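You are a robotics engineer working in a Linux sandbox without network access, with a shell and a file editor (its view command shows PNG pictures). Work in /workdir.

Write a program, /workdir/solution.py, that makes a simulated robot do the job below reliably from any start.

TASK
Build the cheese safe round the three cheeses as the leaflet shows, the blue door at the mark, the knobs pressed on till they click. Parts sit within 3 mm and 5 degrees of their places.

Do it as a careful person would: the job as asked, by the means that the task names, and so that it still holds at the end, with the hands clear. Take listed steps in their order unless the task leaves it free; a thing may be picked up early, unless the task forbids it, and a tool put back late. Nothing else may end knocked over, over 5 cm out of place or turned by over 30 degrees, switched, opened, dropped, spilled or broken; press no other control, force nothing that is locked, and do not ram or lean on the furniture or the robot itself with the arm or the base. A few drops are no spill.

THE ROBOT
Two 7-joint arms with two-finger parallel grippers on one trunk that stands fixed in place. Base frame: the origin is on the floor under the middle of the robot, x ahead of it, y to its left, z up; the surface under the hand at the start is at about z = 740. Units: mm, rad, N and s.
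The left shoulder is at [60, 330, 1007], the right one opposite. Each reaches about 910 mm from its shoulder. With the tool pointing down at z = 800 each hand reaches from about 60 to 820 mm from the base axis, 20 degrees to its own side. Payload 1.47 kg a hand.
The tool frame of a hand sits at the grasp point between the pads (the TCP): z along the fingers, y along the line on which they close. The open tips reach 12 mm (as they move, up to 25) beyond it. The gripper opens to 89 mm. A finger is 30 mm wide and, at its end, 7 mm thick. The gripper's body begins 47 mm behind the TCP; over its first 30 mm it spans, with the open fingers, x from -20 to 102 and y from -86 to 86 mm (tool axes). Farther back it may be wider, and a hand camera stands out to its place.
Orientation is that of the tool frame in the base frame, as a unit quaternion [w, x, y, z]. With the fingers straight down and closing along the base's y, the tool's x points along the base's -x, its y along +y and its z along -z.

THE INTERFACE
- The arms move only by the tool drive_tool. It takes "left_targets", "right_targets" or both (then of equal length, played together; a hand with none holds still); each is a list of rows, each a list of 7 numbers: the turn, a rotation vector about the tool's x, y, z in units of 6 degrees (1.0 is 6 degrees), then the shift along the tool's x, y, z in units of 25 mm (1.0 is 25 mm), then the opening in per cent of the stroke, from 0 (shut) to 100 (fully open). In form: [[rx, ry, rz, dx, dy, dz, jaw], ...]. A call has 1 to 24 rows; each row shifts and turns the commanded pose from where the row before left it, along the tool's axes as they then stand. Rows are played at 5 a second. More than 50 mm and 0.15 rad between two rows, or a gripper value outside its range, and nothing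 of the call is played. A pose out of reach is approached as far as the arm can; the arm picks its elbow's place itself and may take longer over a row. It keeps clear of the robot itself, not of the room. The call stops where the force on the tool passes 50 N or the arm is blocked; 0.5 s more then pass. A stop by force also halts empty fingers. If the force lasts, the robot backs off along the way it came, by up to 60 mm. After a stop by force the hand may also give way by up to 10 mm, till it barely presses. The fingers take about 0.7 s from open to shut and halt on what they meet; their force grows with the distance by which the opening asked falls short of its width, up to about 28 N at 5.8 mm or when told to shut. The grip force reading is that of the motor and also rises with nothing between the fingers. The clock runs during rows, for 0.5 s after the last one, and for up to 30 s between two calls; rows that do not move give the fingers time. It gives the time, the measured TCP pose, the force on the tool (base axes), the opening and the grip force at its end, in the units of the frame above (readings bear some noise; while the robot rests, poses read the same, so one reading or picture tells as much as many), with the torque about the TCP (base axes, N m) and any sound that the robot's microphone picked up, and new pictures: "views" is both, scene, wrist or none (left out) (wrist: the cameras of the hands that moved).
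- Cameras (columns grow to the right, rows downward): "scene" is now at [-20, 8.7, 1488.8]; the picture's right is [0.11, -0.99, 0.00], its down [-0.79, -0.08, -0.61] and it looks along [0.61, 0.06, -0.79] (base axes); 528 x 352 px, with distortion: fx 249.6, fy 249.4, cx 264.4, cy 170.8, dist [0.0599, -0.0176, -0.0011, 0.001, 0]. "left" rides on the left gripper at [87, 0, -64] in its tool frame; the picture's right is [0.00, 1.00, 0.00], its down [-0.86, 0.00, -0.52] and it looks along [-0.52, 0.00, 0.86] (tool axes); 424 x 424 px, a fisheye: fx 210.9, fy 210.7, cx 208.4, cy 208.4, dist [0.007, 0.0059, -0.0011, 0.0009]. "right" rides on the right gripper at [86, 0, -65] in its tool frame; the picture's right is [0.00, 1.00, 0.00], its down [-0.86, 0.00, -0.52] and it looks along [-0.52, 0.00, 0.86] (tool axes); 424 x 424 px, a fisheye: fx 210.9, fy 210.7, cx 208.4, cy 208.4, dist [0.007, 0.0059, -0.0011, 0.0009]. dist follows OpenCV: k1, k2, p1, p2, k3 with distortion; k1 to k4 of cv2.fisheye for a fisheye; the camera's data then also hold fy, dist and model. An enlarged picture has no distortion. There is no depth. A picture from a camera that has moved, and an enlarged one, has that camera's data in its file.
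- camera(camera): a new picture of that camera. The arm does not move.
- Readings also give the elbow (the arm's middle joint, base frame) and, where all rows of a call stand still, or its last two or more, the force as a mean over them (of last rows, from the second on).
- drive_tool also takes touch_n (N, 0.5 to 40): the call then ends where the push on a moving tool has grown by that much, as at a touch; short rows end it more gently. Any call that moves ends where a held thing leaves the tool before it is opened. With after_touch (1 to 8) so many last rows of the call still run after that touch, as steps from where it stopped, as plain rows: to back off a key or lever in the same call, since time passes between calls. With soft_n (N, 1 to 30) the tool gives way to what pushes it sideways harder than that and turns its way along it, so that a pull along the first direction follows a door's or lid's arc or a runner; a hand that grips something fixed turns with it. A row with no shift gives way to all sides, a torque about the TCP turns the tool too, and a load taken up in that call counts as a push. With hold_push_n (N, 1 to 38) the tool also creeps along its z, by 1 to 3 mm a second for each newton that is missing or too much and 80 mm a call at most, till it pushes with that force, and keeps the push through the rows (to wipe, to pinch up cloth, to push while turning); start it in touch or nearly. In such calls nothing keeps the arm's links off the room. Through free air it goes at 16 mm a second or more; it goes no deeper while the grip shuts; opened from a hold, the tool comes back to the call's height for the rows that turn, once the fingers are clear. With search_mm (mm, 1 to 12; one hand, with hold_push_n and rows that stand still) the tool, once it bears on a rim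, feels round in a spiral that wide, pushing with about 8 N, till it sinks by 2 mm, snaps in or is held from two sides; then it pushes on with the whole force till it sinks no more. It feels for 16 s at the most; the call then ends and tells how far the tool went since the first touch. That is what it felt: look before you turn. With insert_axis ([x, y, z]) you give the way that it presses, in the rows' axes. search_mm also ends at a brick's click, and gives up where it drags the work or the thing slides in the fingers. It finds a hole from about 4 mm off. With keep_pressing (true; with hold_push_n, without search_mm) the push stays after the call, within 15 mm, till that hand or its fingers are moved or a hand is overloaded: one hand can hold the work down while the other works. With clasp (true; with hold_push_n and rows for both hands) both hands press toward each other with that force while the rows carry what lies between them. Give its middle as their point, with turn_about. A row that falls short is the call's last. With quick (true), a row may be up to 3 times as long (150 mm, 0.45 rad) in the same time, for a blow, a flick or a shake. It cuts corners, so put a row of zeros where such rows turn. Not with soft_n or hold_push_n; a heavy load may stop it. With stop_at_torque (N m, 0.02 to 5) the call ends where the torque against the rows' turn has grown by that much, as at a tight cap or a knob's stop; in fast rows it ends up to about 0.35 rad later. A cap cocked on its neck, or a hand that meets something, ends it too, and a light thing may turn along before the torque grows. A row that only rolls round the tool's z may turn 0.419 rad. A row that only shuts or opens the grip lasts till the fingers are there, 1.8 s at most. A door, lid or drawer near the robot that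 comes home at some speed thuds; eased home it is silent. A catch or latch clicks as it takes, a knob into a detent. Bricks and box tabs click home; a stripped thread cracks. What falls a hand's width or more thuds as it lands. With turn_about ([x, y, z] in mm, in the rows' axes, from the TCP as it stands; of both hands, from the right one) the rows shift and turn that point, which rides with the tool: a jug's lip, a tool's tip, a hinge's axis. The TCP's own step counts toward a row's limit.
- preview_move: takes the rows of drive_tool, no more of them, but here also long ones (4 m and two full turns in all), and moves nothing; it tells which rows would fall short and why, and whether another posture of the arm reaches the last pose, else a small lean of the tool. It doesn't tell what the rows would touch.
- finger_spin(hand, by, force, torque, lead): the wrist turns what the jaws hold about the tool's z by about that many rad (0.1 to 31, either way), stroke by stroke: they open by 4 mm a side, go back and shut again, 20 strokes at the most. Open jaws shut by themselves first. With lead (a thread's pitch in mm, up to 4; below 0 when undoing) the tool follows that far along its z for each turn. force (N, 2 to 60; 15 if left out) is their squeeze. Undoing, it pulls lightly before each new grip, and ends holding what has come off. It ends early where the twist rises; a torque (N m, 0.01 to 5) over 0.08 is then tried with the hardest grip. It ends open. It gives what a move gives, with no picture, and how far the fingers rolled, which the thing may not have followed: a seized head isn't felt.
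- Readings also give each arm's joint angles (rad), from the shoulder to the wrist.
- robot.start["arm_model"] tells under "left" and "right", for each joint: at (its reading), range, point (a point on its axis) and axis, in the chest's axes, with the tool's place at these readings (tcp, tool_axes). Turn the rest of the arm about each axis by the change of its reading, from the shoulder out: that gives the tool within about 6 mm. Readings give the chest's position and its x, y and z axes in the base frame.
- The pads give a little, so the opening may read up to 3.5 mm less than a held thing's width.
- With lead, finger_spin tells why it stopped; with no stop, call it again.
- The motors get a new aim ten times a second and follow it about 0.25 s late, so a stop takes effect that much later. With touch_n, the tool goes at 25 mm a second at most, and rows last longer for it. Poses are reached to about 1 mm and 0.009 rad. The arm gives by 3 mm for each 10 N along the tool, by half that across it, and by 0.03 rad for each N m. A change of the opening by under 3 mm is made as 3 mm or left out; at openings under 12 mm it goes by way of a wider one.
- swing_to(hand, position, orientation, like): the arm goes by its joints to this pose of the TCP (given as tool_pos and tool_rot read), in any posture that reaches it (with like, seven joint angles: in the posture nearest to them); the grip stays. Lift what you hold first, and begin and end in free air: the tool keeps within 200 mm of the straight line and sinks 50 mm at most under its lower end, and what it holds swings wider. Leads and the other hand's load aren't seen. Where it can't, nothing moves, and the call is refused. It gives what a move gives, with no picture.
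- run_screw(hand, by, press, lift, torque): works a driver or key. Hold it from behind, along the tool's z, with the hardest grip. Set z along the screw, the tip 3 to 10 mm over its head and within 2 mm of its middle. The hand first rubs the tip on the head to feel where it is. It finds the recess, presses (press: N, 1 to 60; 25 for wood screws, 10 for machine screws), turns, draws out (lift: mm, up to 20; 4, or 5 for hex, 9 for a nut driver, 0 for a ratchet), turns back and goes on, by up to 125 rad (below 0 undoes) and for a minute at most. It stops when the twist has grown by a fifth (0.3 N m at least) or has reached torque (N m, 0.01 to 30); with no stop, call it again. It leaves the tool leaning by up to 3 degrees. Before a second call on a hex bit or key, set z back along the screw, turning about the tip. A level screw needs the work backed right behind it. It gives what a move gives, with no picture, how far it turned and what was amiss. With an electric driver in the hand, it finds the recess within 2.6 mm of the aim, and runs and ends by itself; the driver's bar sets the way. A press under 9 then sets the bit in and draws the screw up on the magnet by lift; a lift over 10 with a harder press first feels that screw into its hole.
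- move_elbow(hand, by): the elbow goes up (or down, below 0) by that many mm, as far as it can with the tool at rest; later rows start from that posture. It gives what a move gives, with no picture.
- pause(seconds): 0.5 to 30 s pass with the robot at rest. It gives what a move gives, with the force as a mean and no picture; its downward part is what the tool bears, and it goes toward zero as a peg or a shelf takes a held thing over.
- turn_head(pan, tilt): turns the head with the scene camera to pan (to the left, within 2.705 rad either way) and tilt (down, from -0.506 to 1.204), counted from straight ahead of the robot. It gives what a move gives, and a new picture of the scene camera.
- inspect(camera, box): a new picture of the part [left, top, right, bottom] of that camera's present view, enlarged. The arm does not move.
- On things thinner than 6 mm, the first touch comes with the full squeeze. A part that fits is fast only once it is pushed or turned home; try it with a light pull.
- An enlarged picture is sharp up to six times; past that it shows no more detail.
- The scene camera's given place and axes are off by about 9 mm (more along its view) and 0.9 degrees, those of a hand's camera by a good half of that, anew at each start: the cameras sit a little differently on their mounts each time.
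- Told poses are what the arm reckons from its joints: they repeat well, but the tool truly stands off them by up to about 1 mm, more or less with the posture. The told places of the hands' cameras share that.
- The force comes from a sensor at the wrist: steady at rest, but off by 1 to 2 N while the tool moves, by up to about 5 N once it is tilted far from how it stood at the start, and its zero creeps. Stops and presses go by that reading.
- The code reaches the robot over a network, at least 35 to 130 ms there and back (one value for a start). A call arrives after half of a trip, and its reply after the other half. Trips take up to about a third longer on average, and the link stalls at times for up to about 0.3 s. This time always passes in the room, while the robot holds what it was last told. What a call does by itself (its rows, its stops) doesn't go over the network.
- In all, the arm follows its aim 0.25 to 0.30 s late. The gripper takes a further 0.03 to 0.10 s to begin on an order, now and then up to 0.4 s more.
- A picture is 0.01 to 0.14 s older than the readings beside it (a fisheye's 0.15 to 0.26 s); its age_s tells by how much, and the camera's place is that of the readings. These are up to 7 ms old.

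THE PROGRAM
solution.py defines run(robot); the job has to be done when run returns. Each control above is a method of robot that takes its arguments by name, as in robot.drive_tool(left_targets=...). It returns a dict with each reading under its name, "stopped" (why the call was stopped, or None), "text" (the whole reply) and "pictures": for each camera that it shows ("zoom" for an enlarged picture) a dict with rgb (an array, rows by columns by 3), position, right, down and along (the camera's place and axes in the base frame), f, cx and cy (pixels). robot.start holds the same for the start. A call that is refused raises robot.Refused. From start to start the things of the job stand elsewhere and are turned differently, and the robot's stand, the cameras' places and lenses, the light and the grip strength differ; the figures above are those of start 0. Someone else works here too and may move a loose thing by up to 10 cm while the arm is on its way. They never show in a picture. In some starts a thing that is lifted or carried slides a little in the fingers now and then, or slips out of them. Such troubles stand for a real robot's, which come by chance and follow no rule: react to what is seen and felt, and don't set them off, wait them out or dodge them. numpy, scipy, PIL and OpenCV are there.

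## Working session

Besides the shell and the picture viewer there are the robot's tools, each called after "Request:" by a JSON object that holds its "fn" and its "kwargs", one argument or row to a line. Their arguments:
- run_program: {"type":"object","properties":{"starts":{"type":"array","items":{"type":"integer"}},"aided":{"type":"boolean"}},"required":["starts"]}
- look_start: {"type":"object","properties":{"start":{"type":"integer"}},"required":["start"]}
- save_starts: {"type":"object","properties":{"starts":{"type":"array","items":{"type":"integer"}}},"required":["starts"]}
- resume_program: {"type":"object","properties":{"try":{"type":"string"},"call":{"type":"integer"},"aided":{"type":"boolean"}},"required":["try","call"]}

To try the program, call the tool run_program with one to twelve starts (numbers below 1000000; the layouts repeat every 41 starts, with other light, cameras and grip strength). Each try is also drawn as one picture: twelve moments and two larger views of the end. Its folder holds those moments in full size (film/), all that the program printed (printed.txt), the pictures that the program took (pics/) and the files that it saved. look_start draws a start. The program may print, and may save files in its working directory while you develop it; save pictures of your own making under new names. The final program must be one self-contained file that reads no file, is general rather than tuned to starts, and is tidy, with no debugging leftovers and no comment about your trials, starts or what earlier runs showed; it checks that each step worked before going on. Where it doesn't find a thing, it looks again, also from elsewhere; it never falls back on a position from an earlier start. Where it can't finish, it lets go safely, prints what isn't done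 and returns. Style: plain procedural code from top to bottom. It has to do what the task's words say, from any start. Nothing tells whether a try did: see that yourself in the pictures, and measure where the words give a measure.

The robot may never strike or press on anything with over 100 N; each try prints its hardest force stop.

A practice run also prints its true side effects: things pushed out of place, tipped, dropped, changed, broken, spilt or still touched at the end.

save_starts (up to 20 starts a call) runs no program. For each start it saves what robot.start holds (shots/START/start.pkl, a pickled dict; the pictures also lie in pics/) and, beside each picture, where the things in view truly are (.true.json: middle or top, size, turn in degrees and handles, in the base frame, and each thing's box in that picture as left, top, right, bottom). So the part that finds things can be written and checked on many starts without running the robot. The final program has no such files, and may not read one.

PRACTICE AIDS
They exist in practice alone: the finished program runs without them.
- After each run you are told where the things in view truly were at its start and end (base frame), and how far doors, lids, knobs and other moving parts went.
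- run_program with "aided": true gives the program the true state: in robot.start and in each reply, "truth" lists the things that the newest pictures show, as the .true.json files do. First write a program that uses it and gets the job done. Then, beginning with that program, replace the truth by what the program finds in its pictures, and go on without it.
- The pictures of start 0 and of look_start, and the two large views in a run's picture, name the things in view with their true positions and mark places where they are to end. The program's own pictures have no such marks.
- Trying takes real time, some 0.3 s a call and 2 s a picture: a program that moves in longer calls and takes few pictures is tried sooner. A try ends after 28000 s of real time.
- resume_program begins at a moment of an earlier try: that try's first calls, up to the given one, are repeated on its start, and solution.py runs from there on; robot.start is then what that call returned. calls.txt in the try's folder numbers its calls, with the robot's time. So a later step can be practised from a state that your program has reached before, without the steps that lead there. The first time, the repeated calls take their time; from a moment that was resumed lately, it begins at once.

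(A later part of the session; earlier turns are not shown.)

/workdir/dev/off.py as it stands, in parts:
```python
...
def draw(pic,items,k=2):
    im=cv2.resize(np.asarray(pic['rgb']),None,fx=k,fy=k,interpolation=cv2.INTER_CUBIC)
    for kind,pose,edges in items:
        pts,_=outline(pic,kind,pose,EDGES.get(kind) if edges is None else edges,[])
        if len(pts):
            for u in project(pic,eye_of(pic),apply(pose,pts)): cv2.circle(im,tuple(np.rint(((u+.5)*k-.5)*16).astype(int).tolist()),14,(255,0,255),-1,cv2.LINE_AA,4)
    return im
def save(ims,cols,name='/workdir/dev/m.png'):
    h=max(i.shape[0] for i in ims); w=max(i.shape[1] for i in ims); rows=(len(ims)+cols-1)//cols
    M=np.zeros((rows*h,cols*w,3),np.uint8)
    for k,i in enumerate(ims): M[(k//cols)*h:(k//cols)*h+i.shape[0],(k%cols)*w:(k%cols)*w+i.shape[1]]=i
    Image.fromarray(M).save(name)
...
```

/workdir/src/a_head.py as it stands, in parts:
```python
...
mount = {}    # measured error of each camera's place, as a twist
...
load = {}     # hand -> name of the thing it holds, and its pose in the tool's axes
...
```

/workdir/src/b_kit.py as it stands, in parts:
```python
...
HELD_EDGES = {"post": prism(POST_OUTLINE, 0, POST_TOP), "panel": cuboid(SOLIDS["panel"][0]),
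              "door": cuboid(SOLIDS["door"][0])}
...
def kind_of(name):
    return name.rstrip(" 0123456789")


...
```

```bash
cd /workdir && cat src/e_find.py src/f_plan.py
```

```text
# ---------------------------------------------------------------- finding things

def zoom(camera, eye, points):
    """An enlarged picture of the part of a camera's view that shows the points."""
    lens = link["lens", camera]
    size = np.array(lens["soft"].shape[1::-1], float)
    local = apply(inv(eye), points)
    flat = np.clip(local[:, :2] / np.maximum(local[:, 2:], 1.0), -1.3, 1.3)
    half = size * max(np.max(np.ptp(flat, axis=0) / size) / 2, (0.33 if camera in SHOULDER else 0.15) / size[1])
    window = (flat.min(0) + flat.max(0)) / 2 + half * np.array([[-1, -1], [1, -1], [1, 1], [-1, 1]])
    pixels = np.clip(project(lens, np.eye(4), np.c_[window, np.ones(4)]), 0, size)
    left, top = np.maximum(pixels[0], [pixels[3, 0], pixels[1, 1]])
    right, bottom = np.minimum(pixels[2], [pixels[1, 0], pixels[3, 1]])
    if min(right - left, bottom - top) < 20:
        return picture(call("camera", camera=camera)["pictures"][camera], camera)
    return picture(call("inspect", camera=camera, box=[left, top, right, bottom])["pictures"]["zoom"], camera)


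def look(hand, points=None):
    """A picture from a hand at rest: the whole view, or enlarged round the points."""
    call("pause", seconds=0.5)
    if points is None:
        return picture(call("camera", camera=hand)["pictures"][hand], hand)
    return zoom(hand, tool(hand) @ link["holder", hand] @ twist(mount[hand]), points)


def overview():
    """Pictures of the table from the head."""
    whole = picture(call("turn_head", pan=next(link["pans"]), tilt=0.85)["pictures"]["scene"], "scene")
    tiles = [lattice(xs, ys, [TABLE, TABLE + 60]) for xs in ((260, 610), (590, 980))
             for ys in ((-650, -210), (-230, 210), (190, 630))]
    return [whole] + [zoom("scene", eye_of(whole), tile) for tile in tiles]


def riders(name):
    return [other for other in things if seat.get(other) == name]


def relocate(name, pose):
    """Note a thing's new place; what stands in it goes along."""
    for other in riders(name):
        things[other] = pose @ inv(things[name]) @ things[other]
    things[name] = pose


def pattern(name):
    """The coloured patches of a thing together with all that stands in it."""
    others = riders(name)
    return PATCHES[kind_of(name)] + [
        (colour, 2 * weight / max(len(others), 4), np.round(apply(inv(things[name]) @ things[other], points)))
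        for other in others for colour, weight, points in PATCHES[kind_of(other)] if weight > 0]


def loose(names):
    return [name for name in names if name in things and name not in seat]


def missing():
    held = [name for name, _ in load.values()]
    return [name for name in LARGE + CHEESES + KNOBS if name not in things and name not in held]


def find_edge(pics):
    xs, ys = np.arange(150.0, 700.0, 2.0), np.arange(-300.0, 301.0, 20.0)
    green = cv2.erode(plan_view(pics, "green", xs, ys, TABLE - 35), np.ones((7, 1), np.uint8)) > 0.7
    link["edge"] = theilslopes(xs[green.argmax(0)] - 6, ys, method="joint")[:2]


def forget(name):
    for other in riders(name) + [name]:
        del things[other]
        seat.pop(other, None)


def survey(pics):
    """Look in pictures for the things whose places are not known."""
    for name in [name for name in missing() if name in LARGE]:
        things[name] = np.eye(4)
        for other, place in RACKED.get(name, {}).items():
            things[other], seat[other] = place, name
        sweep = {"leaflet": 44, "post rack": 90}.get(name, 180)
        (score, pose), = spot(pics, pattern(name), TOP, np.arange(-sweep, sweep, 3) - 90)
        relocate(name, pose)
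        if score < LEAST_SCORE[name]:
            forget(name)
    for kind in ROUND:
        wanted = [name for name in missing() if kind_of(name) == kind]
        if wanted:
            found = spot(pics, PATCHES[kind], TOP, count=len(wanted), known=all_but())
            things.update({name: pose for name, (score, pose) in zip(wanted, found) if score > LEAST_SCORE[kind]})


def fit_large(pics, name, others):
    """Fit a large thing close to where it is thought to be, and farther off if that suits better."""
    near, far = (fit(pics, name, things[name], [span, span, 0, 0, 0, span / 3], others=others) for span in (6, 16))
    return far if far[1] > near[1] + 0.03 else near


def refine(pics, name):
    """Better the place of a large thing by its edges in the head's enlarged pictures."""
    pose, share = fit_large(pics[1:], name, all_but(name))
    if share > 0.5:
        relocate(name, pose)


def follow(pics, name):
    """Look whether a thing has been moved a little way, and note where to. Tells whether it has."""
    (x, y, z), yaw, known = things[name][:3, 3], yaw_of(things[name]), all_but(name, *riders(name))
    yaws = [yaw] if kind_of(name) in ROUND else yaw + np.arange(-45, 46, 3)
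    (stays, _), = spot(pics, pattern(name), (x - 3, x + 3, y - 3, y + 3), [yaw], z=z, known=known)
    (score, pose), = spot(pics, pattern(name), (x - 135, x + 135, y - 135, y + 135), yaws, z=z, known=known)
    if score < max(LEAST_SCORE[kind_of(name)], stays + 0.1):
        return False
    relocate(name, pose)
    return True


def on_table(points):
    """How far points lie behind the table's front edge."""
    return points[..., 0] - np.polyval(link["edge"], points[..., 1])


def adjust(camera, pics, poses, spread, base_known):
    """Find the error of a camera's place, and with it the base's place, from the base's edges in its pictures.
    `spread` is what the camera's shift, its turn and the arm's own error in each view may amount to."""
    scale = np.r_[np.repeat(spread[:2], 3), np.full(3, 0.01 if base_known else 1e3), np.full(3 * len(pics), spread[2])]
    matches = [edge_matches(pic, pose, *outline(pic, "base", pose, EDGES["base"], []), 2, True)
               for pic, pose in zip(pics, poses)]

    def misses(values):
        base = things["base"] @ frame(values[6], values[7], 0, values[8])
        eyes = [frame(*error) @ pic["told"] @ twist(values[:6]) for pic, error in zip(pics, values[9:].reshape(-1, 3))]
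        pixels = np.concatenate([((project(pic, eye, apply(base, points)) - found) * normals).sum(1)
                                 for pic, eye, (points, found, normals) in zip(pics, eyes, matches)])
        return np.r_[pixels / (1 + (pixels / 0.5) ** 2) ** 0.25, values / scale]

    solved = least_squares(misses, np.r_[mount[camera], np.zeros(len(scale) - 6)], x_scale="jac")
    mount[camera] = solved.x[:6]
    relocate("base", things["base"] @ frame(solved.x[6], solved.x[7], 0, solved.x[8]))
    return max(np.median(np.abs(solved.fun)) / 0.6, np.abs(solved.x[9:]).max() / 2.5) < 1


def corners_of(solids, margin):
    return np.vstack([apply(pose, lattice(*(solid + [[-margin], [margin]]).T)) for pose, solid in solids])


def carried():
    return [(tool(hand) @ held, solid) for hand, (name, held) in load.items() for solid in SOLIDS[kind_of(name)]]


def calibrate(hand):
    """Look at the base from four sides to learn how the hand's camera sits."""
    pics, poses = [], []
    for turn, aside in ((-85, 0), (-25, 70), (25, -70), (85, 0)):
        facing = heading(hand, grip(*things["base"][:3, 3]))
        view = frame(*things["base"][:2, 3], 0, facing) @ grip(-10, aside, TABLE + 245, turn)
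        travel(hand, within_reach(hand, view, 15))
        pic = look(hand, corners_of(solids_of(["base"]), 20))
        x, y = things["base"][:2, 3]
        (_, pose), = spot([pic], PATCHES["base"], (x - 130, x + 130, y - 130, y + 130), TURNS)
        pose, share = fit([pic], "base", pose, [7, 7, 0, 0, 0, 4], [9, 9, 9, 1, 1, 4], others=all_but("base"))
        if share < 0.5:
            raise Trouble("the %s camera does not see the base" % hand)
        relocate("base", upright(pose, TABLE))
        pics.append(pic)
        poses.append(pose)
    if not adjust(hand, pics, poses, (5.0, 0.35, 0.5), False):
        mount[hand] = np.zeros(6)
        raise Trouble("the views of the base do not agree")


def register_head(pics):
    """Learn how the head's camera sits from the base, whose place is known."""
    (_, pose), = spot(pics, PATCHES["base"], TOP, TURNS)
    tiles = [pic for pic in pics[1:] if len(outline(pic, "base", pose, EDGES["base"], [])[0]) > 40]
    pose, _ = fit(tiles, "base", pose, [7, 7, 0, 0, 0, 4], [9, 9, 9, 0.5, 0.5, 4])
    adjust("scene", tiles, [pose] * len(tiles), (8.0, 0.6, 0.01), True)


def recognise(pic, name):
    """Measure a thing close to where it is thought to be. Gives its pose, or None."""
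    kind, pose, others = kind_of(name), things[name], all_but(name) + carried()
    if kind in ROUND:
        x, y, z = pose[:3, 3]
        (score, pose), = spot([pic], PATCHES[kind], (x - 15, x + 15, y - 15, y + 15), gap=1.5, z=z, known=others)
        pose, share = fit([pic], kind, pose, [4, 4, 0, 0, 0, 0], others=others)
        return pose if score > 0.7 * LEAST_SCORE[kind] and share > 0.6 else None
    if seat.get(name) == "base" and kind in HELD_EDGES:
        pose, share = fit([pic], kind, pose, [3, 3, 0, 0, 0, 3], edges=HELD_EDGES[kind], others=others)
        return pose if share > 0.55 else None
    span = {"panel rack": [1, 4, 0, 0, 0, 2], "post rack": [3, 3, 0, 0, 0, 2]}.get(seat.get(name))
    pose, share = fit([pic], kind, pose, span, others=others) if span else fit_large([pic], name, others)
    if share < (0.4 if kind == "post" else 0.55):
        return None
    return turned_by_grooves(pic, pose) if kind == "post" else pose


def locate(hand, name, pic=None):
    """Look at a thing from the hand. Tells whether it is where it was thought to be; if not, notes where it went."""
    if seat.get(name) in RACKED and not locate(hand, seat[name]):
        return False
    points = corners_of(solids_of([name]), 18)
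    points[:, 2] = np.maximum(points[:, 2], points[:, 2].max() - 60)
    pic, before = pic or look(hand, points), things[name]
    pose = recognise(pic, name)
    if pose is not None:
        near = apart(pose, before) < 18 and abs(wrap(yaw_of(pose) - yaw_of(before))) < 20
        if name == "roof" and name in seat:
            relocate("base", pose @ inv(things[name]) @ things["base"])
        relocate(name, pose)
        return near or kind_of(name) in ROUND
    if follow([look(hand)], seat.get(name, name)):
        return False
    if kind_of(name) in ROUND and name not in seat:
        forget(name)
    raise Trouble("the %s is not where it was" % kind_of(name))


def measure_load(hand, pic):
    """See how the held thing lies in the fingers now."""
    name, held = load[hand]
    kind, pose, tips = kind_of(name), tool(hand) @ held, kind_of(name) not in ROUND
    for span, slack in (([0] * 6, [0, 1, 0, 0.5, 0, 0.7]), ([6, 0, 7, 0, 5 * tips, 0], [2, 1, 1.5, 0.5, 2 * tips, 0.7])):
        pose, share = fit([pic], kind, pose, span, slack, HELD_EDGES.get(kind), pivot=inv(held))
    if share < 0.4:
        raise Trouble("the %s is not seen in the fingers" % kind)
    load[hand] = name, inv(tool(hand)) @ pose


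def wake(robot):
    link.update({"robot": robot, "now": dict(robot.start), "heard": "", "at work": "right",
                 "pans": itertools.cycle((0.0, 0.1, -0.1))})
    for camera, raw in robot.start["pictures"].items():
        link["lens", camera], mount[camera] = picture(raw, camera), np.zeros(6)
    for hand in SHOULDER:
        link["holder", hand], jaw[hand] = inv(tool(hand)) @ link["lens", hand]["told"], STROKE


# ---------------------------------------------------------------- planning

def pinch(low, width, yaw=0.0, tilt=0.0, x=0.0, y=0.0):
    """Tool pose that holds a thing of some width with the lowest corner of the fingers at the height `low`."""
    lean = np.radians(tilt)
    return grip(x, y, low + 15 * abs(np.sin(lean)) + 8 * np.cos(lean), yaw, tilt) @ frame(z=8 - finger_reach(width))


# For each kind: its width in the jaws, their opening round it, how far the empty hand stays above its grip,
# how far it is lifted to come free, and how high it is held over its place.
HANDLING = {"cheese": (50, 68, 48, 25, 80), "post": (24, 42, 72, 30, 46), "panel": (6, 28, 40, 32, 160),
            "roof": (14, 40, 40, 20, 32), "knob": (19, 42, 40, 20, 40), "door": (2 * HALF_BLOCK, 70, 36, 32, 168)}
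SAME_TURNS = {"cheese": range(0, 360, 15), "knob": range(0, 360, 15), "panel": (0, 180), "door": (0, 180),
              "post": (0,), "roof": (0,)}
GRIPS = {
    "cheese": [(abs(tilt) / 8, pinch(9, 50, 0, tilt)) for tilt in (0, 12, -12, 24)],
    "post": [(abs(tilt) / 6, pinch(POST_TOP - 39, 24, yaw, tilt)) for yaw in (0, 90, 180, 270) for tilt in (0, 12, -12)],
    "panel": [(abs(tilt) / 5 + x / 15, pinch(PANEL_TOP - 20, 6, 0, tilt, x))
              for tilt, x in ((0, 0), (7, 0), (-7, 0), (-14, 10), (-14, 30), (-21, 35))],
    "roof": [(abs(tilt) / 6, pinch(ROOF_TOP + 3.5, 14, yaw, tilt)) for yaw in (0, 180) for tilt in (0, 10, -10, 20)],
    "knob": [(abs(tilt) / 6, pinch(3.5, 19, 0, tilt)) for tilt in (0, 12, -12, 24, -24, 36)],
    "door": [(abs(tilt) / 8, pinch(DOOR_FRAME + 3, 2 * HALF_BLOCK, 90, tilt)) for tilt in (0, 8, 16, 24, -8, -16)],
}

# The base is slid by the walls of two rings, or by the wall of one: (cost, width, tool pose).
SLIDING_GRIPS = [(0, 27, pinch(BASE_TOP + 0.8, 27, yaw + flip, 0, x, y))
                 for x, y, yaw in ((0, -31.5, 90), (18.2, 0, 30), (-18.2, 0, 150)) for flip in (0, 180)] + [
    (2, 7, frame(x, y, 0, outward + turn) @ pinch(BASE_TOP + 0.8, 7, flip, 0, 0, 27.5))
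    for (x, y), outward in zip(RINGS, (0, 120, -120)) for turn in (-80, -40, 0, 40, 80) for flip in (0, 180)]

PLACES = {
    "cheese": [frame(x, y, BASE_TOP) for x, y in RINGS],
    "post": [frame(x, y, BASE_TOP, yaw) for x, y, yaw in CORNERS],
    "panel": [frame(80, 0, BASE_TOP, 90), frame(0, 80, BASE_TOP), frame(-80, 0, BASE_TOP, 90)],
    "roof": [frame(z=BASE_TOP + POST_TOP)],
    "knob": [frame(1.05 * x, 1.05 * y, BASE_TOP + POST_TOP + ROOF_TOP) for x, y, _ in CORNERS],
    "door": [frame(0, -80, BASE_TOP)],
}
HANDS = {"cheese": ("right", "left"), "post": ("left",), "panel": ("left",), "roof": ("right",),
         "knob": ("right", "left"), "door": ("left",)}
BARRED = 100.0


def strain(hand, poses):
    """How ill tool poses suit an arm: near 0 if they are easy, BARRED if they cannot be taken."""
    spare, turn = spare_reach(hand, poses), np.abs(wrist_turn(hand, poses))
    return 3 * ramp(spare, 35, 5) + (turn / 140) ** 2 + BARRED * ((spare < 5) | (turn > 145))


def best_pose(hand, poses, lift, width, solids):
    """The cheapest (cost, pose) of some tool poses, from each of which the hand has to rise by `lift`."""
    body, best = hand_points(width), (BARRED, poses[0])
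    costs = [strain(hand, raised(pose, lift)) + abs(wrap(yaw_of(pose) - yaw_of(tool(hand)))) / 200 for pose in poses]
    for index in np.argsort(costs):
        if costs[index] < best[0]:
            room = room_for(body, poses[index], solids)
            best = min(best, (costs[index] + 4 * ramp(room, 16, 2) + BARRED * (room < 2), poses[index]),
                       key=lambda option: option[0])
    return best


def best_hold(hand, kind, pose, grasp, lift, solids):
    """The cheapest (cost, tool pose) that holds a thing of some kind standing at `pose` by a given grasp."""
    return best_pose(hand, [pose @ frame(yaw=turn) @ grasp for turn in SAME_TURNS[kind]], lift, HANDLING[kind][1], solids)


def choose_grasp(names, goal, hands):
    """The cheapest (cost, hand, name, tool pose) to take one of some like things and set it at the goal."""
    kind = kind_of(names[0])
    _, _, above, free, over = HANDLING[kind]
    best = (BARRED, None, None, None)
    for hand, (cost, grasp) in itertools.product(hands, GRIPS[kind]):
        cost += 2.0 * (hand != link["at work"])
        if cost < best[0] and goal is not None:
            cost += best_hold(hand, kind, goal, grasp, over, all_but(*names))[0]
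        for name in names:
            if cost < best[0]:
                more, pose = best_hold(hand, kind, things[name], grasp, max(above, free), all_but(name))
                best = min(best, (cost + more + apart(pose, tool(hand)) / 300, hand, name, pose), key=lambda option: option[0])
    return best


def base_room(poses, solids):
    """How far the base stays from the solids at each of some poses."""
    own = lattice([-105, 105], [-105, 105], [5]) @ poses[:, :3, :3].transpose(0, 2, 1) + poses[:, None, :3, 3]
    theirs = (corners_of(solids, 0) * [1, 1, 0] + [0, 0, TABLE + 15] - poses[:, None, :3, 3]) @ poses[:, :3, :3]
    return np.minimum(distance_to(own, solids).min(1), distance_to(theirs, [(np.eye(4), SOLIDS["base"][0])]).min(1))


def slide_path(site, solids):
    """The (room, poses) of the roomiest of a few ways for the base to a site."""
    base, shares = things["base"], np.linspace(0, 1, 37)
    (x, y, _), turn = base[:3, 3], wrap(yaw_of(site) - yaw_of(base))
    best = (-np.inf, [base])
    for sideways, turning in itertools.product((1, 0.6, 1.7), (1, 0.5, 2.2)):
        path = [frame(x + (site[0, 3] - x) * share, y + (site[1, 3] - y) * share ** sideways, TABLE,
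                      yaw_of(base) + turn * share ** turning) for share in shares]
        rooms = base_room(np.array(path), solids)
        room = 20.0 if rooms.min() > rooms[0] - 1 else min(rooms.min(), 20.0)
        best = max(best, (room, path[::3]), key=lambda option: option[0])
        if room > min(19, rooms[-1] - 1):
            break
    return best


def in_the_way(path):
    """The cheeses and knobs that the base would run into, and the knobs that would end too close to it."""
    swept = [(pose, SOLIDS["base"][0]) for pose in path]
    gap = {name: distance_to(raised(things[name], 15)[:3, 3], swept[1:]) for name in loose(CHEESES + KNOBS)}
    return [name for name in gap if (len(path) > 1 and gap[name] < (36 if name in CHEESES else 20))
            or (name in KNOBS and distance_to(raised(things[name], 15)[:3, 3], swept[-1:]) < 85)]


def sliding_grip(path):
    """The cheapest (cost, hand, width, grasp) by which a hand can slide the base along a path."""
    solids = all_but("base", *CHEESES, *KNOBS)
    options = sorted(((cost + strain(hand, np.array(path) @ grasp).max() + 2.0 * (hand == "left"), hand, width, grasp)
                      for hand in SHOULDER for cost, width, grasp in SLIDING_GRIPS
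                      if np.abs(np.diff(wrist_turn(hand, np.array(path) @ grasp))).max() < 90),
                     key=lambda option: option[0])
    for cost, hand, width, grasp in options:
        body = hand_points(width + 20)
        if cost < BARRED and all(room_for(body, pose @ grasp, solids) > 10 for pose in path[::2]):
            return cost, hand, width, grasp
    return BARRED, None, None, None


def site_strain(sites):
    """How hard it would be to build on the base at each of some poses."""
    total = 0.0
    for kind in ("post", "panel", "roof", "knob", "door"):
        for place in PLACES[kind]:
            over = sites @ raised(place, HANDLING[kind][4])
            total += (0.3 if kind in ("post", "knob") else 1.0) * np.min(
                [cost + strain(hand, over @ (frame(yaw=turn) @ grasp))
                 for hand in HANDS[kind] for turn in SAME_TURNS[kind][::3 if kind == "knob" else 1]
                 for cost, grasp in GRIPS[kind] if (cost, kind) != (0, "door")], axis=0)
    return total


def choose_site():
    """Where to build: the path of the base to a place that both hands reach well, as short as may be."""
    base, fixed = things["base"], solids_of(["post rack", "panel rack", "roof", "leaflet"])
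    spots = lattice(np.arange(420, 660, 10), np.arange(-180, 180, 10), [0])
    yaws = [yaw_of(base)] + [yaw for yaw in range(-180, 180, 15) if abs(wrap(yaw - yaw_of(base))) < 120]
    sites = np.tile(np.array([frame(z=TABLE, yaw=yaw) for yaw in yaws]), (len(spots), 1, 1, 1))
    sites[..., :2, 3] = spots[:, None, :2]
    sites = np.concatenate([[base], sites.reshape(-1, 4, 4)])
    corners = lattice([-105, 105], [-105, 105], [0]) @ sites[:, :3, :3].transpose(0, 2, 1) + sites[:, None, :3, 3]
    room, inside = base_room(sites, fixed), on_table(corners).min(1)
    usable = (room > 8) & (inside > -10)
    usable[0] = True
    sites, room, inside = sites[usable], room[usable], inside[usable]
    costs = (site_strain(sites) + 4 * ramp(room, 35, 8) + 5 * ramp(inside, 20, -10)
             + np.linalg.norm(sites[:, :2, 3] - base[:2, 3], axis=1) / 100 + np.abs(wrap(yaw_of(sites) - yaw_of(base))) / 40)
    stuck = {name for name in loose(CHEESES + KNOBS) if choose_grasp([name], None, ("right",))[1] is None}
    best = (np.inf, [base])
    for index in np.argsort(costs)[:600]:
        if costs[index] >= best[0]:
            break
        room, path = slide_path(sites[index], fixed) if index else (20.0, [base])
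        blockers = in_the_way(path)
        cost = costs[index] + 6 * ramp(room, 18, 2) + 0.8 * len(blockers) + 20 * len(stuck.intersection(blockers))
        if cost < best[0] and room > 4:
            best = min(best, (cost + (2 + 0.3 * sliding_grip(path)[0] if index else 0), path), key=lambda option: option[0])
    return best[1]


def free_place(name, path):
    """The nearest good place on the table for a cheese or knob, off the path of the base."""
    points = lattice(np.arange(300, 720, 12), np.arange(-560, 120, 12), [TABLE + 5])
    room = np.min([distance_to(points, all_but(name, *CHEESES, *KNOBS)) - 20, on_table(points),
                   distance_to(points, solids_of([other for other in CHEESES + KNOBS if other != name])),
                   distance_to(points, [(pose, SOLIDS["base"][0]) for pose in path]) - 30], axis=0)
    far = np.linalg.norm(points[:, :2] - SHOULDER["right"][:2], axis=1)
    cost = np.linalg.norm(points[:, :2] - things[name][:2, 3], axis=1) + 20 * np.maximum(60 - room, 0) + 5 * np.maximum(far - 620, 0)
    return frame(*points[cost.argmin(), :2], TABLE)
```

```bash
cd /workdir && cat src/g_steps.py src/z_run.py
```

```text
# ---------------------------------------------------------------- handling

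def take_turn(hand):
    """Let one hand work, with the other out of its way and its camera measured."""
    if link["at work"] != hand or twisted(hand):
        park(link["at work"])
    link["at work"] = hand
    if not mount[hand].any():
        calibrate(hand)


def hover(hand, pose, height):
    travel(hand, within_reach(hand, raised(pose, height), 4.0))


def pick_up(names, goal, hands):
    """Take one of some like things, by a grasp that suits its goal."""
    if not names:
        raise Trouble("a part is not to be found")
    width, wide, above, free, _ = HANDLING[kind_of(names[0])]
    for _ in range(5):
        _, hand, name, pose = choose_grasp(names, goal, hands)
        if hand is None:
            raise Trouble("no hand can take a %s to its place" % kind_of(names[0]))
        grasp, jaw[hand] = inv(things[name]) @ pose, wide
        take_turn(hand)
        hover(hand, things[name] @ grasp, max(above, 170) if name == "roof" else above)
        if locate(hand, name):
            break
    else:
        raise Trouble("the %s does not stay in place" % kind_of(name))
    pose = things[name] @ grasp
    travel(hand, raised(pose, above))
    if drive(hand, [pose], 5.0, touch_n=6.0):
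        rise(hand, pose[2, 3] + above - tool(hand)[2, 3])
        raise Trouble("the fingers met something on their way to the %s" % kind_of(name))
    set_jaw(hand, 0.0)
    if not -4.5 < opening(hand) - width < 2.5:
        let_go(hand, wide, above)
        raise Trouble("the fingers missed the %s" % kind_of(name))
    held = inv(tool(hand)) @ things[name]
    held[1, 3] = inv(grasp)[1, 3]
    load[hand], link["taken from"] = (name, held), (things.pop(name), seat.pop(name, None))
    if rise(hand, free, 10.0):
        raise Trouble("the %s does not come free" % kind_of(name))
    return hand


def let_go(hand, wide, above):
    set_jaw(hand, wide)
    load.pop(hand, None)
    hold = within_reach(hand, raised(tool(hand), above), 2.0)
    drive(hand, [hold], 20.0)


def release(hand, pose, holder=None):
    """Leave the held thing standing at a pose."""
    name, _ = load[hand]
    things[name] = pose
    if holder:
        seat[name] = holder
    let_go(hand, *HANDLING[kind_of(name)][1:3])
    return name


def settle(hand, goal, point=(0, 0, 0), within=(0.6, 0.6, 1.0)):
    """Bring the held thing to a pose, so that one point of it is true within some mm along the thing's axes."""
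    held = load[hand][1]
    drive(hand, [goal @ inv(held)], 15.0)
    for _ in range(7):
        miss = apply(goal, point) - apply(tool(hand) @ held, point)
        if (np.abs(miss @ goal[:3, :3]) < within).all():
            break
        drive(hand, [frame(*miss) @ tool(hand)])


def lower(hand, goal, touch):
    """Lower the held thing till it bears. Tells how far above its goal it stays."""
    held = load[hand][1]
    rise(hand, goal[2, 3] - 4.0 - (tool(hand) @ held)[2, 3], 4.0, touch_n=touch)
    return (tool(hand) @ held)[2, 3] - goal[2, 3]


def set_in(hand, goal, clear, touch, point=(0, 0, 0)):
    """Lower the held thing into its place from `clear` mm above it. Where it bears too early, try round about."""
    for x, y in ((0, 0), (2, 0), (-2, 0), (0, 2), (0, -2)):
        settle(hand, raised(goal @ frame(x, y), clear), point)
        height = lower(hand, goal, touch)
        if height < 3.5:
            return release(hand, goal, "base")
        rise(hand, max(clear - height, 3.0))
        measure_load(hand, look(hand, corners_of(carried(), 12)))
    raise Trouble("the %s does not go into its place" % kind_of(load[hand][0]))


def bring(hand, place, points, inward=0.0):
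    """Carry the held thing over a place on the base, or some mm inward of it, and look at it and at some points
    round the place. Gives the place, turned as the thing will stand in it, and the picture."""
    name, held = load[hand]
    over = HANDLING[kind_of(name)][4]
    cost, pose = best_hold(hand, kind_of(name), things["base"] @ place, inv(held), over, all_but())
    if cost >= BARRED:
        raise Trouble("the %s hand cannot bring the %s to its place" % (hand, kind_of(name)))
    turned = inv(things["base"]) @ pose @ held
    hover(hand, frame(*things["base"][:3, :2] @ place[:2, 3] * -inward / 80) @ pose, over)
    pic = look(hand, None if points is None else np.vstack([apply(things["base"] @ place, points), corners_of(carried(), 5)]))
    measure_load(hand, pic)
    return turned, pic


def set_down(hand, goal, holder=None):
    """Stand the held thing on the table or in a rack."""
    name, held = load[hand]
    _, pose = best_hold(hand, kind_of(name), goal, inv(held), 40, all_but(holder))
    hover(hand, pose, 40)
    measure_load(hand, look(hand, corners_of(carried(), 12)))
    settle(hand, raised(pose @ held, HANDLING[kind_of(name)][3]))
    lower(hand, pose @ held, 4.0)
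    release(hand, pose @ held, holder)


def slide_base(path):
    """Pinch the base from above and slide it along a path."""
    _, hand, width, grasp = sliding_grip(path)
    if hand is None:
        raise Trouble("no hand can slide the base")
    take_turn(hand)
    jaw[hand] = width + 22.0
    hover(hand, things["base"] @ grasp, 120)
    if not locate(hand, "base"):
        return
    pose = things["base"] @ grasp
    travel(hand, raised(pose, 16))
    if drive(hand, [raised(pose, 3)], 4.0, touch_n=5.0):
        raise Trouble("the fingers met something on their way to the base")
    set_jaw(hand, width + 7.0)
    rise(hand, -8, 1.0, touch_n=3.0)
    rise(hand, 1.0 + finger_reach(width) - finger_reach(opening(hand)))
    set_jaw(hand, 0.0)
    if abs(opening(hand) - width) < 4:
        grasp = inv(things["base"]) @ tool(hand)
        for pose in path[1:]:
            if drive(hand, [pose @ grasp], 12.0, touch_n=20.0):
                break
        relocate("base", upright(tool(hand) @ inv(grasp), TABLE))
    let_go(hand, width + 12.0, 30)
    hover(hand, grip(*things["base"][:3, 3], yaw_of(tool(hand))), 220)
    locate(hand, "base")


def put_cheese(hand, place):
    place, pic = bring(hand, place, lattice([-110, 110], [-110, 110], [0]))
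    if not locate(hand, "base", pic):
        raise Trouble("the base has moved")
    goal = things["base"] @ place
    set_in(hand, goal, 9, 4.0)


def put_post(hand, place):
    place, pic = bring(hand, place, lattice([-35, 45], [-35, 45], [0]))
    if not locate(hand, "base", pic):
        raise Trouble("the base has moved")
    goal = things["base"] @ place
    name = set_in(hand, goal, TENON + 4, 8.0, (0, 0, -TENON))
    if not locate(hand, name) or apart(things[name], goal) > 3:
        raise Trouble("the post does not stand in its socket")




def post_at(pose):
    return min(POSTS, key=lambda name: apart(things[name], pose) if seat.get(name) == "base" else np.inf)


def mouth_of(goal):
    """The pose midway between the tops of the two grooves that take a sheet, and how far they lie from it."""
    ends = []
    for side in (-1, 1):
        grooves = apply(things[post_at(goal @ frame(80 * side))], [(7, 0, POST_TOP), (0, 7, POST_TOP)])
        ends.append(min(grooves, key=lambda groove: np.linalg.norm(groove - goal[:3, 3])))
    way = ends[1] - ends[0]
    return frame(*(ends[0] + way / 2), np.degrees(np.arctan2(way[1], way[0]))), np.linalg.norm(way) / 2


def dip(hand, depth):
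    """Feel whether the held thing goes down freely by some mm. If it bears, it is taken back up."""
    before, start = force(hand)[2], tool(hand)
    stopped = rise(hand, -depth, 2.0, touch_n=4.0)
    if not stopped and force(hand)[2] - before < 1.2:
        return True
    rise(hand, start[2, 3] - tool(hand)[2, 3])
    measure_load(hand, look(hand, corners_of(carried(), 12)))
    return False


def thread(hand, mouth, half):
    """Set the lower corners of the held sheet into their grooves, one after the other."""
    side = max((-1, 1), key=lambda end: spare_reach(hand, mouth @ pitch(2.5 * end) @ inv(load[hand][1])))
    first, second = frame(side * HALF_PANEL), frame(-side * HALF_PANEL)
    for across in (0, 0.8, -0.8, 1.6, -1.6, 2.4, -2.4):
        corner = mouth @ frame(side * (half - 1.6), across, 1.5)
        settle(hand, corner @ pitch(2.5 * side) @ inv(first), first[:3, 3], (0.7, 0.35, 0.8))
        if dip(hand, 4.5):
            break
    else:
        raise Trouble("the first corner does not find its groove")
    for swerve in (0, 0.8, -0.8, 1.6, -1.6, 2.4, -2.4):
        corner = mouth @ frame(side * (half - 2 * HALF_PANEL), across + swerve, 1.5)
        settle(hand, corner @ twist([0, 0, 0, 0, 2.0 * side, -side * swerve * 0.4]) @ inv(second), second[:3, 3], (0.5, 0.35, 0.8))
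        if dip(hand, 4.5):
            return
    raise Trouble("the second corner does not find its groove")


def slide_home(hand, mouth, half):
    """Thread the held sheet into its grooves and slide it down to the base."""
    thread(hand, mouth, half)
    goal = mouth @ frame(z=-POST_TOP)
    drive(hand, [raised(mouth, -8) @ inv(load[hand][1])], 4.0)
    if lower(hand, goal, 12.0) > 2.5:
        raise Trouble("the %s does not go down its grooves" % kind_of(load[hand][0]))
    release(hand, goal, "base")


def put_panel(hand, place):
    place, pic = bring(hand, place, lattice([-105, 105], [-25, 25], [0, POST_TOP]), 45.0)
    if not locate(hand, "base", pic):
        raise Trouble("the base has moved")
    for side in (-80, 80):
        locate(hand, post_at(things["base"] @ place @ frame(side)), pic)
    mouth, half = mouth_of(things["base"] @ place)
    drive(hand, [raised(mouth, 12) @ inv(load[hand][1])], 20.0)
    slide_home(hand, mouth, half)


def inspect_safe(hand):
    """Measure the base and its posts from above with the empty hand."""
    take_turn(hand)
    for _ in range(3):
        middle = things["base"][:3, 3]
        hover(hand, grip(*middle, heading(hand, grip(*middle))) @ frame(-20), 290)
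        pic = look(hand, corners_of(solids_of(["base"] + riders("base")), 10))
        if locate(hand, "base", pic):
            break
    for name in POSTS:
        locate(hand, name, pic)


def put_roof(hand, place):
    place, _ = bring(hand, place, None)
    pins = np.array([apply(things[post_at(things["base"] @ corner)], (*PIN, 0)) for corner in PLACES["post"]])
    way = pins[1] + pins[2] - pins[0] - pins[3] + np.cross(pins[2] + pins[3] - pins[0] - pins[1], [0, 0, 1])
    goal = frame(*pins.mean(0), np.degrees(np.arctan2(way[1], way[0]))) @ frame(z=POST_TOP)
    set_in(hand, goal, PIN_TOP - POST_TOP + 4, 10.0)
    hover(hand, tool(hand), 130)
    locate(hand, "roof")


def put_knob(hand, place):
    place, pic = bring(hand, place, lattice([-60, 60], [-60, 60], [0]))
    if not locate(hand, "roof", pic):
        raise Trouble("the safe has moved")
    set_in(hand, things["base"] @ place, 14, 4.0)


def press(name):
    """Press a knob with the shut finger tips till it clicks."""
    hand = link["at work"]
    if apart(tool(hand), things[name]) > 40:
        hover(hand, best_hold(hand, "knob", things[name], GRIPS["knob"][0][1], 40, all_but(name))[1], 60)
        if not locate(hand, "roof"):
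            raise Trouble("the safe has moved")
    top = tool(hand)
    top[:3, 3] = raised(things[name], KNOB_TOP)[:3, 3]
    top = top @ frame(z=-finger_reach(0.0))
    drive(hand, [raised(top, 12)])
    set_jaw(hand, 0.0)
    link["heard"] = ""
    for push in (18.0, 26.0, 34.0):
        rise(hand, -60.0, 3.0, touch_n=push)
        drive(hand, [raised(top, 12)], 10.0)
        if "snap" in link["heard"] or "click" in link["heard"]:
            return
    raise Trouble("the knob does not click")


def put_door(hand, place):
    place, pic = bring(hand, place, lattice([-105, 105], [-30, 30], [POST_TOP]))
    if not locate(hand, "roof", pic):
        raise Trouble("the safe has moved")
    slot = things["base"] @ place @ frame(z=POST_TOP + ROOF_TOP)
    drive(hand, [raised(slot, 12) @ inv(load[hand][1])], 20.0)
    thread(hand, slot, 73.5)
    slide_home(hand, *mouth_of(things["base"] @ place))


# ---------------------------------------------------------------- the job

def search(pics):
    """Find all that is missing: in the head's pictures first, then from the hands."""
    survey(pics)
    for hand, (x, y) in itertools.product(("right", "left"), ((430, 330), (560, 150), (480, -80))):
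        if missing():
            take_turn(hand)
            view = grip(x, y * np.sign(SHOULDER[hand][1]), TABLE)
            hover(hand, grip(*view[:3, 3], heading(hand, view)), 290)
            survey([look(hand)])
    if missing():
        raise Trouble("the %s is not seen" % kind_of(missing()[0]))


def find_kit():
    """Find everything on the table, and learn from the base how the cameras sit."""
    for hand in SHOULDER:
        swing(hand, park_pose(hand))
    things.clear()
    pics = overview()
    survey(pics)
    if "base" not in things:
        raise Trouble("the base is not seen")
    take_turn("right")
    register_head(pics)
    find_edge(pics)
    for name in loose(list(things)):
        if name != "base":
            forget(name)
    search(pics)
    for name in ("roof", *RACKED):
        refine(pics, name)


def place_base():
    """Slide the base to where both hands reach it well, with what is in its way set aside."""
    for _ in range(4):
        path = choose_site()
        for name in in_the_way(path):
            goal = free_place(name, path)
            set_down(pick_up([name], goal, ("right",)), goal)
        if len(path) > 1:
            slide_base(path)
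        if apart(things["base"], path[-1]) < 12 and abs(wrap(yaw_of(things["base"]) - yaw_of(path[-1]))) < 6:
            return
    raise Trouble("the base does not slide to its place")


def install(names, put, place):
    """Take one of some like parts and put it into a place on the base."""
    goal = things["base"] @ place
    waiting = [name for name in names if name in things and name not in fitted]
    misplaced = [name for name in waiting if seat.get(name) == "base"]
    hand = link["at work"]
    if hand not in load:
        hand = pick_up(misplaced or waiting, goal, HANDS[kind_of(names[0])])
    name, _ = load[hand]
    put(hand, place)
    fitted.append(name)


def clear_hand():
    """Put back what is held, and take the hand out of the way."""
    hand = link["at work"]
    if hand in load:
        set_down(hand, *link["taken from"])
    park(hand)


def look_again():
    clear_hand()
    pics = overview()
    for name in loose(["base", "roof", "post rack", "panel rack"]):
        follow(pics, name)
    search(pics)


def persist(step, *arguments):
    """Do a step. After a mishap, look afresh and try again; a thing still in the hand gets a second try first."""
    for attempt in range(6):
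        try:
            if attempt and step is not find_kit and not (load and attempt % 2 and step is install):
                look_again()
            return step(*arguments)
        except Trouble as trouble:
            reason = trouble
    raise reason


def far_first(kind):
    return sorted(PLACES[kind], key=lambda place: -apart(things["base"] @ place, frame(*SHOULDER["left"])))


def build():
    persist(find_kit)
    persist(place_base)
    for names, put in ((CHEESES, put_cheese), (POSTS, put_post), (PANELS, put_panel)):
        for place in far_first(kind_of(names[0])):
            persist(install, names, put, place)
    persist(inspect_safe, "right")
    persist(install, ["roof"], put_roof, PLACES["roof"][0])
    for place in far_first("knob"):
        persist(install, KNOBS, put_knob, place)
        persist(press, fitted[-1])
    persist(install, ["door"], put_door, PLACES["door"][0])


def run(robot):
    wake(robot)
    try:
        build()
    except Trouble as trouble:
        left = [name for name in CHEESES + POSTS + PANELS + ["roof"] + KNOBS + ["door"] if name not in fitted]
        print("Stopped because %s. Not done: %s." % (trouble, ", ".join(left)))
    try:
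        clear_hand()
    except Trouble as trouble:
        print("The hand is not clear: %s." % trouble)
```

```bash
cd /workdir && cat dev/build.sh dev/full.py dev/hooks.py dev/off.py dev/ed.py dev/r6.py dev/log.sh; ls dev runs
```

```text
#!/bin/bash
# usage: build.sh            final program
#        build.sh dev        with logging
#        build.sh RUN STEP   with logging, resuming after that step of that run
#        build.sh file.py    with a test file
cd /workdir
if [ -z "$1" ]; then cat src/[a-z]_*.py > solution.py
elif [ -f "$1" ]; then cat src/[a-z]_*.py dev/hooks.py dev/full.py "$1" > solution.py
else cat src/[a-z]_*.py dev/hooks.py dev/full.py > solution.py
  if [ -n "$2" ]; then r=$(basename $(ls -d runs/$1*|head -1)); echo "RESUME=('$r',$2)" >> solution.py; grep "== $(printf %02d $2):" runs/$r/printed.txt; fi
fi
python -m py_compile solution.py && (python -m pyflakes solution.py 2>/dev/null | grep -v redefinition; wc -l solution.py)
# ---- dev tail
_persist=persist
DBG['step']=0; DBG['skip']=0
def persist(step,*a):
    DBG['step']+=1
    if DBG['step']<=DBG['skip']: return
    label=f"{DBG['step']:02d}"
    what=step.__name__+(' '+kind_of(a[0][0]) if step.__name__=='install' else '')
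    print('## step',label,what)
    r=_persist(step,*a); keep(label)
    if DBG['step']<=2: show()
    return r
_init=Trouble.__init__
def _tinit(self,*a):
    DBG.setdefault('tr',[]).append((DBG['calls'],a[0][:50])); _init(self,*a); fr=traceback.extract_stack()[:-1]
    print(f"!! [{DBG['calls']}] t={link['now']['time_s']} TROUBLE {a} in",' < '.join(f.name for f in fr[::-1][:6]))
Trouble.__init__=_tinit
_cg=choose_grasp
def choose_grasp(names,goal,hands):
    r=_cg(names,goal,hands)
    if goal is not None and r[1]: print(f"  [{DBG['calls']}] grasp cost {r[0]:.1f} {r[1]} {r[2]} at {things[r[2]][:3,3]} tilt {np.degrees(np.arccos(min(1,-r[3][2,2]))):.0f}")
    return r
_cs=choose_site
def choose_site():
    p=_cs(); print('  site',p[-1][:2,3],'from',p[0][:2,3],'turn',round(wrap(yaw_of(p[-1])-yaw_of(p[0]))),'strain',site_strain(p[-1][None]),in_the_way(p)); return p
_fo=follow
def follow(pics,name):
    b=things[name][:2,3].copy(); r=_fo(pics,name); print(f"  [{DBG['calls']}] follow {name} {r} {b} -> {things[name][:2,3]}")
    if DBG['save']: pickle.dump([{k:v for k,v in p.items() if k not in('soft','colours')} for p in pics],open(f"follow{DBG['calls']:03d}.pkl",'wb'))
    return r
_ov=overview
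def overview():
    pics=_ov(); pickle.dump([{k:v for k,v in p.items() if k not in('soft','colours')} for p in pics],open(f"survey{DBG['calls']:03d}.pkl",'wb')); return pics
_run=run
RESUME=None
def run(robot):
    global wake
    if RESUME:
        DBG['skip']=RESUME[1]; wake=lambda r: restore(r,f'/workdir/runs/{RESUME[0]}/state_{RESUME[1]:02d}.pkl')
    try: _run(robot)
    except Exception: traceback.print_exc(file=__import__('sys').stdout); print('!! CRASH')
    show(); print(('.'*999+'\n')*3+'== end',link['now']['time_s'],'real',round(time.time()-DBG['t0']),'fitted',len(fitted),'troubles',DBG.get('tr'))
# ---- dev hooks
import pickle, time, traceback
from PIL import Image
np.set_printoptions(precision=2,suppress=True,linewidth=200)
DBG={'n':0,'calls':0,'save':True,'t0':time.time(),'verbose':True}
def draw(pic,items,k=1.5):
    im=cv2.resize(np.asarray(pic['rgb']),None,fx=k,fy=k,interpolation=cv2.INTER_CUBIC)
    for (kind,pose,edges,others),col in items:
        pts,_=outline(pic,kind,pose,EDGES.get(kind) if edges is None else edges,list(others))
        if len(pts):
            for u in project(pic,eye_of(pic),apply(pose,pts)): cv2.circle(im,tuple(np.rint(((u+.5)*k-.5)*16).astype(int).tolist()),12,col,-1,cv2.LINE_AA,4)
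    return im
_fit=fit
def fit(pics,kind,pose,span,slack=None,edges=None,others=(),pivot=np.eye(4)):
    Q,sh=_fit(pics,kind,pose,span,slack,edges,others,pivot); DBG['n']+=1
    print(f"  [{DBG['calls']}] fit#{DBG['n']} {kind} d{untwist(inv(pose@pivot)@Q@pivot)} share {sh:.2f} at {Q[:3,3]} {yaw_of(Q):.1f}")
    if DBG['save']:
        Image.fromarray(draw(pics[0],[((kind,Q,edges,others),(255,0,255))])).save(f"fit{DBG['n']:03d}.jpg",quality=88)
        slim=[{k:v for k,v in p.items() if k not in('soft','colours')} for p in pics]
        if len(pics)==1: pickle.dump((slim,kind,pose,span,slack,edges,others,pivot,dict(mount)),open(f"fit{DBG['n']:03d}.pkl",'wb'))
    return Q,sh
_call=call
def call(command,**a):
    DBG['calls']+=1
    r=_call(command,**a)
    snd=[l for l in r.get('text','').split('\n') if any(w in l.lower() for w in('sound','click','thud','heard','slid','slip','out of reach'))]
    if (r.get('stopped') and 'as much as was asked' not in r['stopped']) or snd: print(f"  [{DBG['calls']}] {command} t={r.get('time_s')} stopped={str(r.get('stopped'))[:150]} {snd}")
    return r
def keep(label):
    st=dict(link={k:v for k,v in link.items() if k not in("robot","pans")},jaw=jaw,mount=mount,things=things,seat=seat,load=load,fitted=fitted,calls=DBG['calls'])
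    pickle.dump(st,open(f'state_{label}.pkl','wb')); print(f"== {label}: call {DBG['calls']} t={link['now']['time_s']} real {time.time()-DBG['t0']:.0f} q {np.array(link['now'][link['at work']+'_joint angles'])[:3]}")
def restore(robot,path):
    st=pickle.load(open(path,'rb'))
    for k in('link','jaw','mount','things','seat','load'): globals()[k].update(st[k])
    fitted[:]=st.get('fitted',[]); link.setdefault("heard",""); link["pans"]=itertools.cycle((0.1,-0.1,0.0)); link['robot']=robot; DBG['calls']=st['calls']
def show():
    print(' | '.join(f"{n} {p[0,3]:.1f},{p[1,3]:.1f},{yaw_of(p):.1f}" for n,p in things.items()))
def trace(name,extra=lambda *a,**k:''):
    f=globals()[name]
    def g(*a,**k):
        r=f(*a,**k); h=a[0] if a and isinstance(a[0],str) and a[0] in SHOULDER else None
        s=f" pos {tool(h)[:3,3]} F {force(h)} w {opening(h)} g {link['now'][h+'_gripper_force']}" if h else ''
        print(f"  [{DBG['calls']}] {name} t={link['now']['time_s']} {[round(float(x),1) if not isinstance(x,str) else x for x in a if isinstance(x,(str,int,float))]} -> {round(r,2) if isinstance(r,float) else str(r)[:17] if isinstance(r,(str,bool,np.bool_)) else ''}{s} {extra(*a,**k)}")
        return r
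    globals()[name]=g
for n in('set_jaw','lower'): trace(n)
trace('adjust',lambda c,*a:f"{mount[c]} {things['base'][:2,3]} {yaw_of(things['base']):.2f}")
trace('settle',lambda h,goal,point=(0,0,0),*a,**k:f"miss {(apply(goal,point)-apply(tool(h)@load[h][1],point))@goal[:3,:3]} rot {untwist(inv(goal)@tool(h)@load[h][1])[3:]}")
trace('dip'); trace('press')
_mo=mouth_of
def mouth_of(g):
    m,h=_mo(g); print('  mouth',untwist(inv(g)@m),'half',round(h,2)); return m,h
# offline loader
import sys, pickle, json, time, glob
from PIL import Image
for f in sorted(glob.glob('/workdir/src/[a-y]_*.py')): exec(compile(open(f).read(),f,'exec'))
np.set_printoptions(precision=2,suppress=True,linewidth=200)
for c in('scene','left','right'): mount[c]=np.zeros(6)
def loadpic(path):
    d=json.load(open(path+'.json')); d['rgb']=np.array(Image.open(path+'.png').convert('RGB')); return d
def truth(s): return json.load(open(f'/workdir/shots/{s}/pics/000_scene.true.json'))['things']
def draw(pic,items,k=2):
    im=cv2.resize(np.asarray(pic['rgb']),None,fx=k,fy=k,interpolation=cv2.INTER_CUBIC)
    for kind,pose,edges in items:
        pts,_=outline(pic,kind,pose,EDGES.get(kind) if edges is None else edges,[])
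        if len(pts):
            for u in project(pic,eye_of(pic),apply(pose,pts)): cv2.circle(im,tuple(np.rint(((u+.5)*k-.5)*16).astype(int).tolist()),14,(255,0,255),-1,cv2.LINE_AA,4)
    return im
def save(ims,cols,name='/workdir/dev/m.png'):
    h=max(i.shape[0] for i in ims); w=max(i.shape[1] for i in ims); rows=(len(ims)+cols-1)//cols
    M=np.zeros((rows*h,cols*w,3),np.uint8)
    for k,i in enumerate(ims): M[(k//cols)*h:(k//cols)*h+i.shape[0],(k%cols)*w:(k%cols)*w+i.shape[1]]=i
    Image.fromarray(M).save(name)
def replay(path):
    slim,kind,pose,span,slack,edges,others,pivot,m=pickle.load(open(path,'rb')); mount.update(m)
    pics=[dict(p,soft=cv2.GaussianBlur(np.asarray(p["rgb"], np.float32), (0, 0), 0.7)) for p in slim]
    return pics,kind,pose,span,slack,edges,others,pivot
def misses(pic,kind,pose,edges=None,others=(),lit=False,reach=4):
    pts,ways=outline(pic,kind,pose,EDGES.get(kind) if edges is None else edges,list(others))
    pts,pix,nor=edge_matches(pic,pose,pts,ways,reach,lit)
    s=np.linalg.norm(sensitivity(pic,pose,pts,nor)[:,:3],axis=1)
    return pts,((pix-project(pic,eye_of(pic),apply(pose,pts)))*nor).sum(1)/s
def sub(f,a,b):
    f='/workdir/src/'+f; s=open(f).read(); assert s.count(a)==1,(f,a,s.count(a)); open(f,'w').write(s.replace(a,b))
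def func(f,name,new):
    import re
    f='/workdir/src/'+f; s=open(f).read(); m=re.search(r'^def %s\(.*?(?=^\S|\Z)'%name,s,re.S|re.M); assert m,(f,name)
    rest=s[m.end():]
    open(f,'w').write(s[:m.start()]+(new.strip('\n')+'\n\n\n' if new else '')+rest)
def run(robot):
    import json
    R,S,F,hand=CASE
    restore(robot,f'/workdir/runs/{R}/state_{S:02d}.pkl')
    slim,kind,pose,span,slack,edges,others,pivot,m=pickle.load(open(f'/workdir/runs/{R}/fit{F:03d}.pkl','rb'))
    link['now'].update(robot.start); name=[n for n in things if kind_of(n)==kind and n not in fitted][0]
    things.pop(name); seat.pop(name); load[hand]=name,inv(pivot); jaw[hand]=0
    out=[]
    for k in range(2):
        pts=corners_of(carried(),35)
        a=look(hand,pts); b=zoom('scene',link['lens','scene']['told'],pts) if False else None
        whole=picture(call('camera',camera='scene')['pictures']['scene'],'scene'); b=zoom('scene',eye_of(whole),pts)
        print([ (t['name'],t['centre'],t.get('yaw')) for t in link['now'].get('truth',[]) if kind in t['name'] and t['centre'][2]>840])
        print((tool(hand)@load[hand][1]@frame(z=64 if kind=='panel' else 67.5))[:3,3])
        out.append([[{k:v for k,v in p.items() if k not in('soft','colours')} for p in (a,b)],tool(hand),dict(load),dict(mount),dict(things),opening(hand)])
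        rise(hand,25)
    pickle.dump(out,open('held.pkl','wb'))
CASE=('028_start0',11,106,'left')
#!/bin/bash
# log.sh RUN from to  (steps)
r=$(ls -d /workdir/runs/$1*|head -1)
awk -v a="## step $(printf %02d $2)" -v b="## step $(printf %02d $(($3+1)))" 'index($0,a)==1{p=1} index($0,b)==1{p=0} p' $r/printed.txt | grep -v '^\.\.\.\.' | sed -E 's/ +/ /g; s/\[ /[/g; s/ \]/]/g; s/-0\. /0 /g; s/0\. /0 /g' | cut -c1-${W:-170}
dev:
a.py
b.py
build.sh
c.py
ed.py
fits.sh
full.py
geo.py
hooks.py
kin.py
lib0.py
log.sh
m.png
m2.png
mont.py
montage.py
off.py
p.py
r1.py
r2.py
r3.py
r4.py
r5.py
r6.py
slides.py
t1.py
t2.py
t3.py
t4.py
t5.py
t6.py
t7.py
t8.py

runs:
002_start0
003_start0
004_start0
005_start0
006_start0
007_start0
008_start1
009_start0
009_start1
009_start10
009_start11
009_start2
009_start3
009_start4
009_start5
009_start6
009_start7
009_start8
009_start9
010_start0
011_start0
012_start1
013_start1
014_start1
015_start1
016_start1
017_start1
018_start1
019_start1
020_start1
021_start1
022_start1
023_start1
024_start0
024_start4
025_start0
026_start0
026_start4
027_start4
028_start0
028_start4
028_start7
028_start9
029_start7
030_start0
```

```bash
cd /workdir && cat > dev/t9.py <<'EOF'
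exec(open('/workdir/dev/off.py').read())
ims=[]
for r in('029_start7','030_start0'):
    D=pickle.load(open(f'/workdir/runs/{r}/held.pkl','rb'))
    pics,T,ld,m,th,op=D[0]; mount.update(m)
    hand,(name,held)=list(ld.items())[0]; kind=kind_of(name)
    for p in pics:
        p['soft']=cv2.GaussianBlur(np.asarray(p["rgb"], np.float32), (0, 0), 0.7)
        ims.append(draw(p,[(kind,T@held,HELD_EDGES[kind])],1.2))
        print(p['rgb'].shape,p['f'],op)
save(ims,2)
EOF
python dev/t9.py
```

```text
(424, 424, 3) 98.8 24.0
(354, 528, 3) 1171.3 24.0
(424, 424, 3) 170.0 6.0
(354, 528, 3) 1173.8 6.0
```

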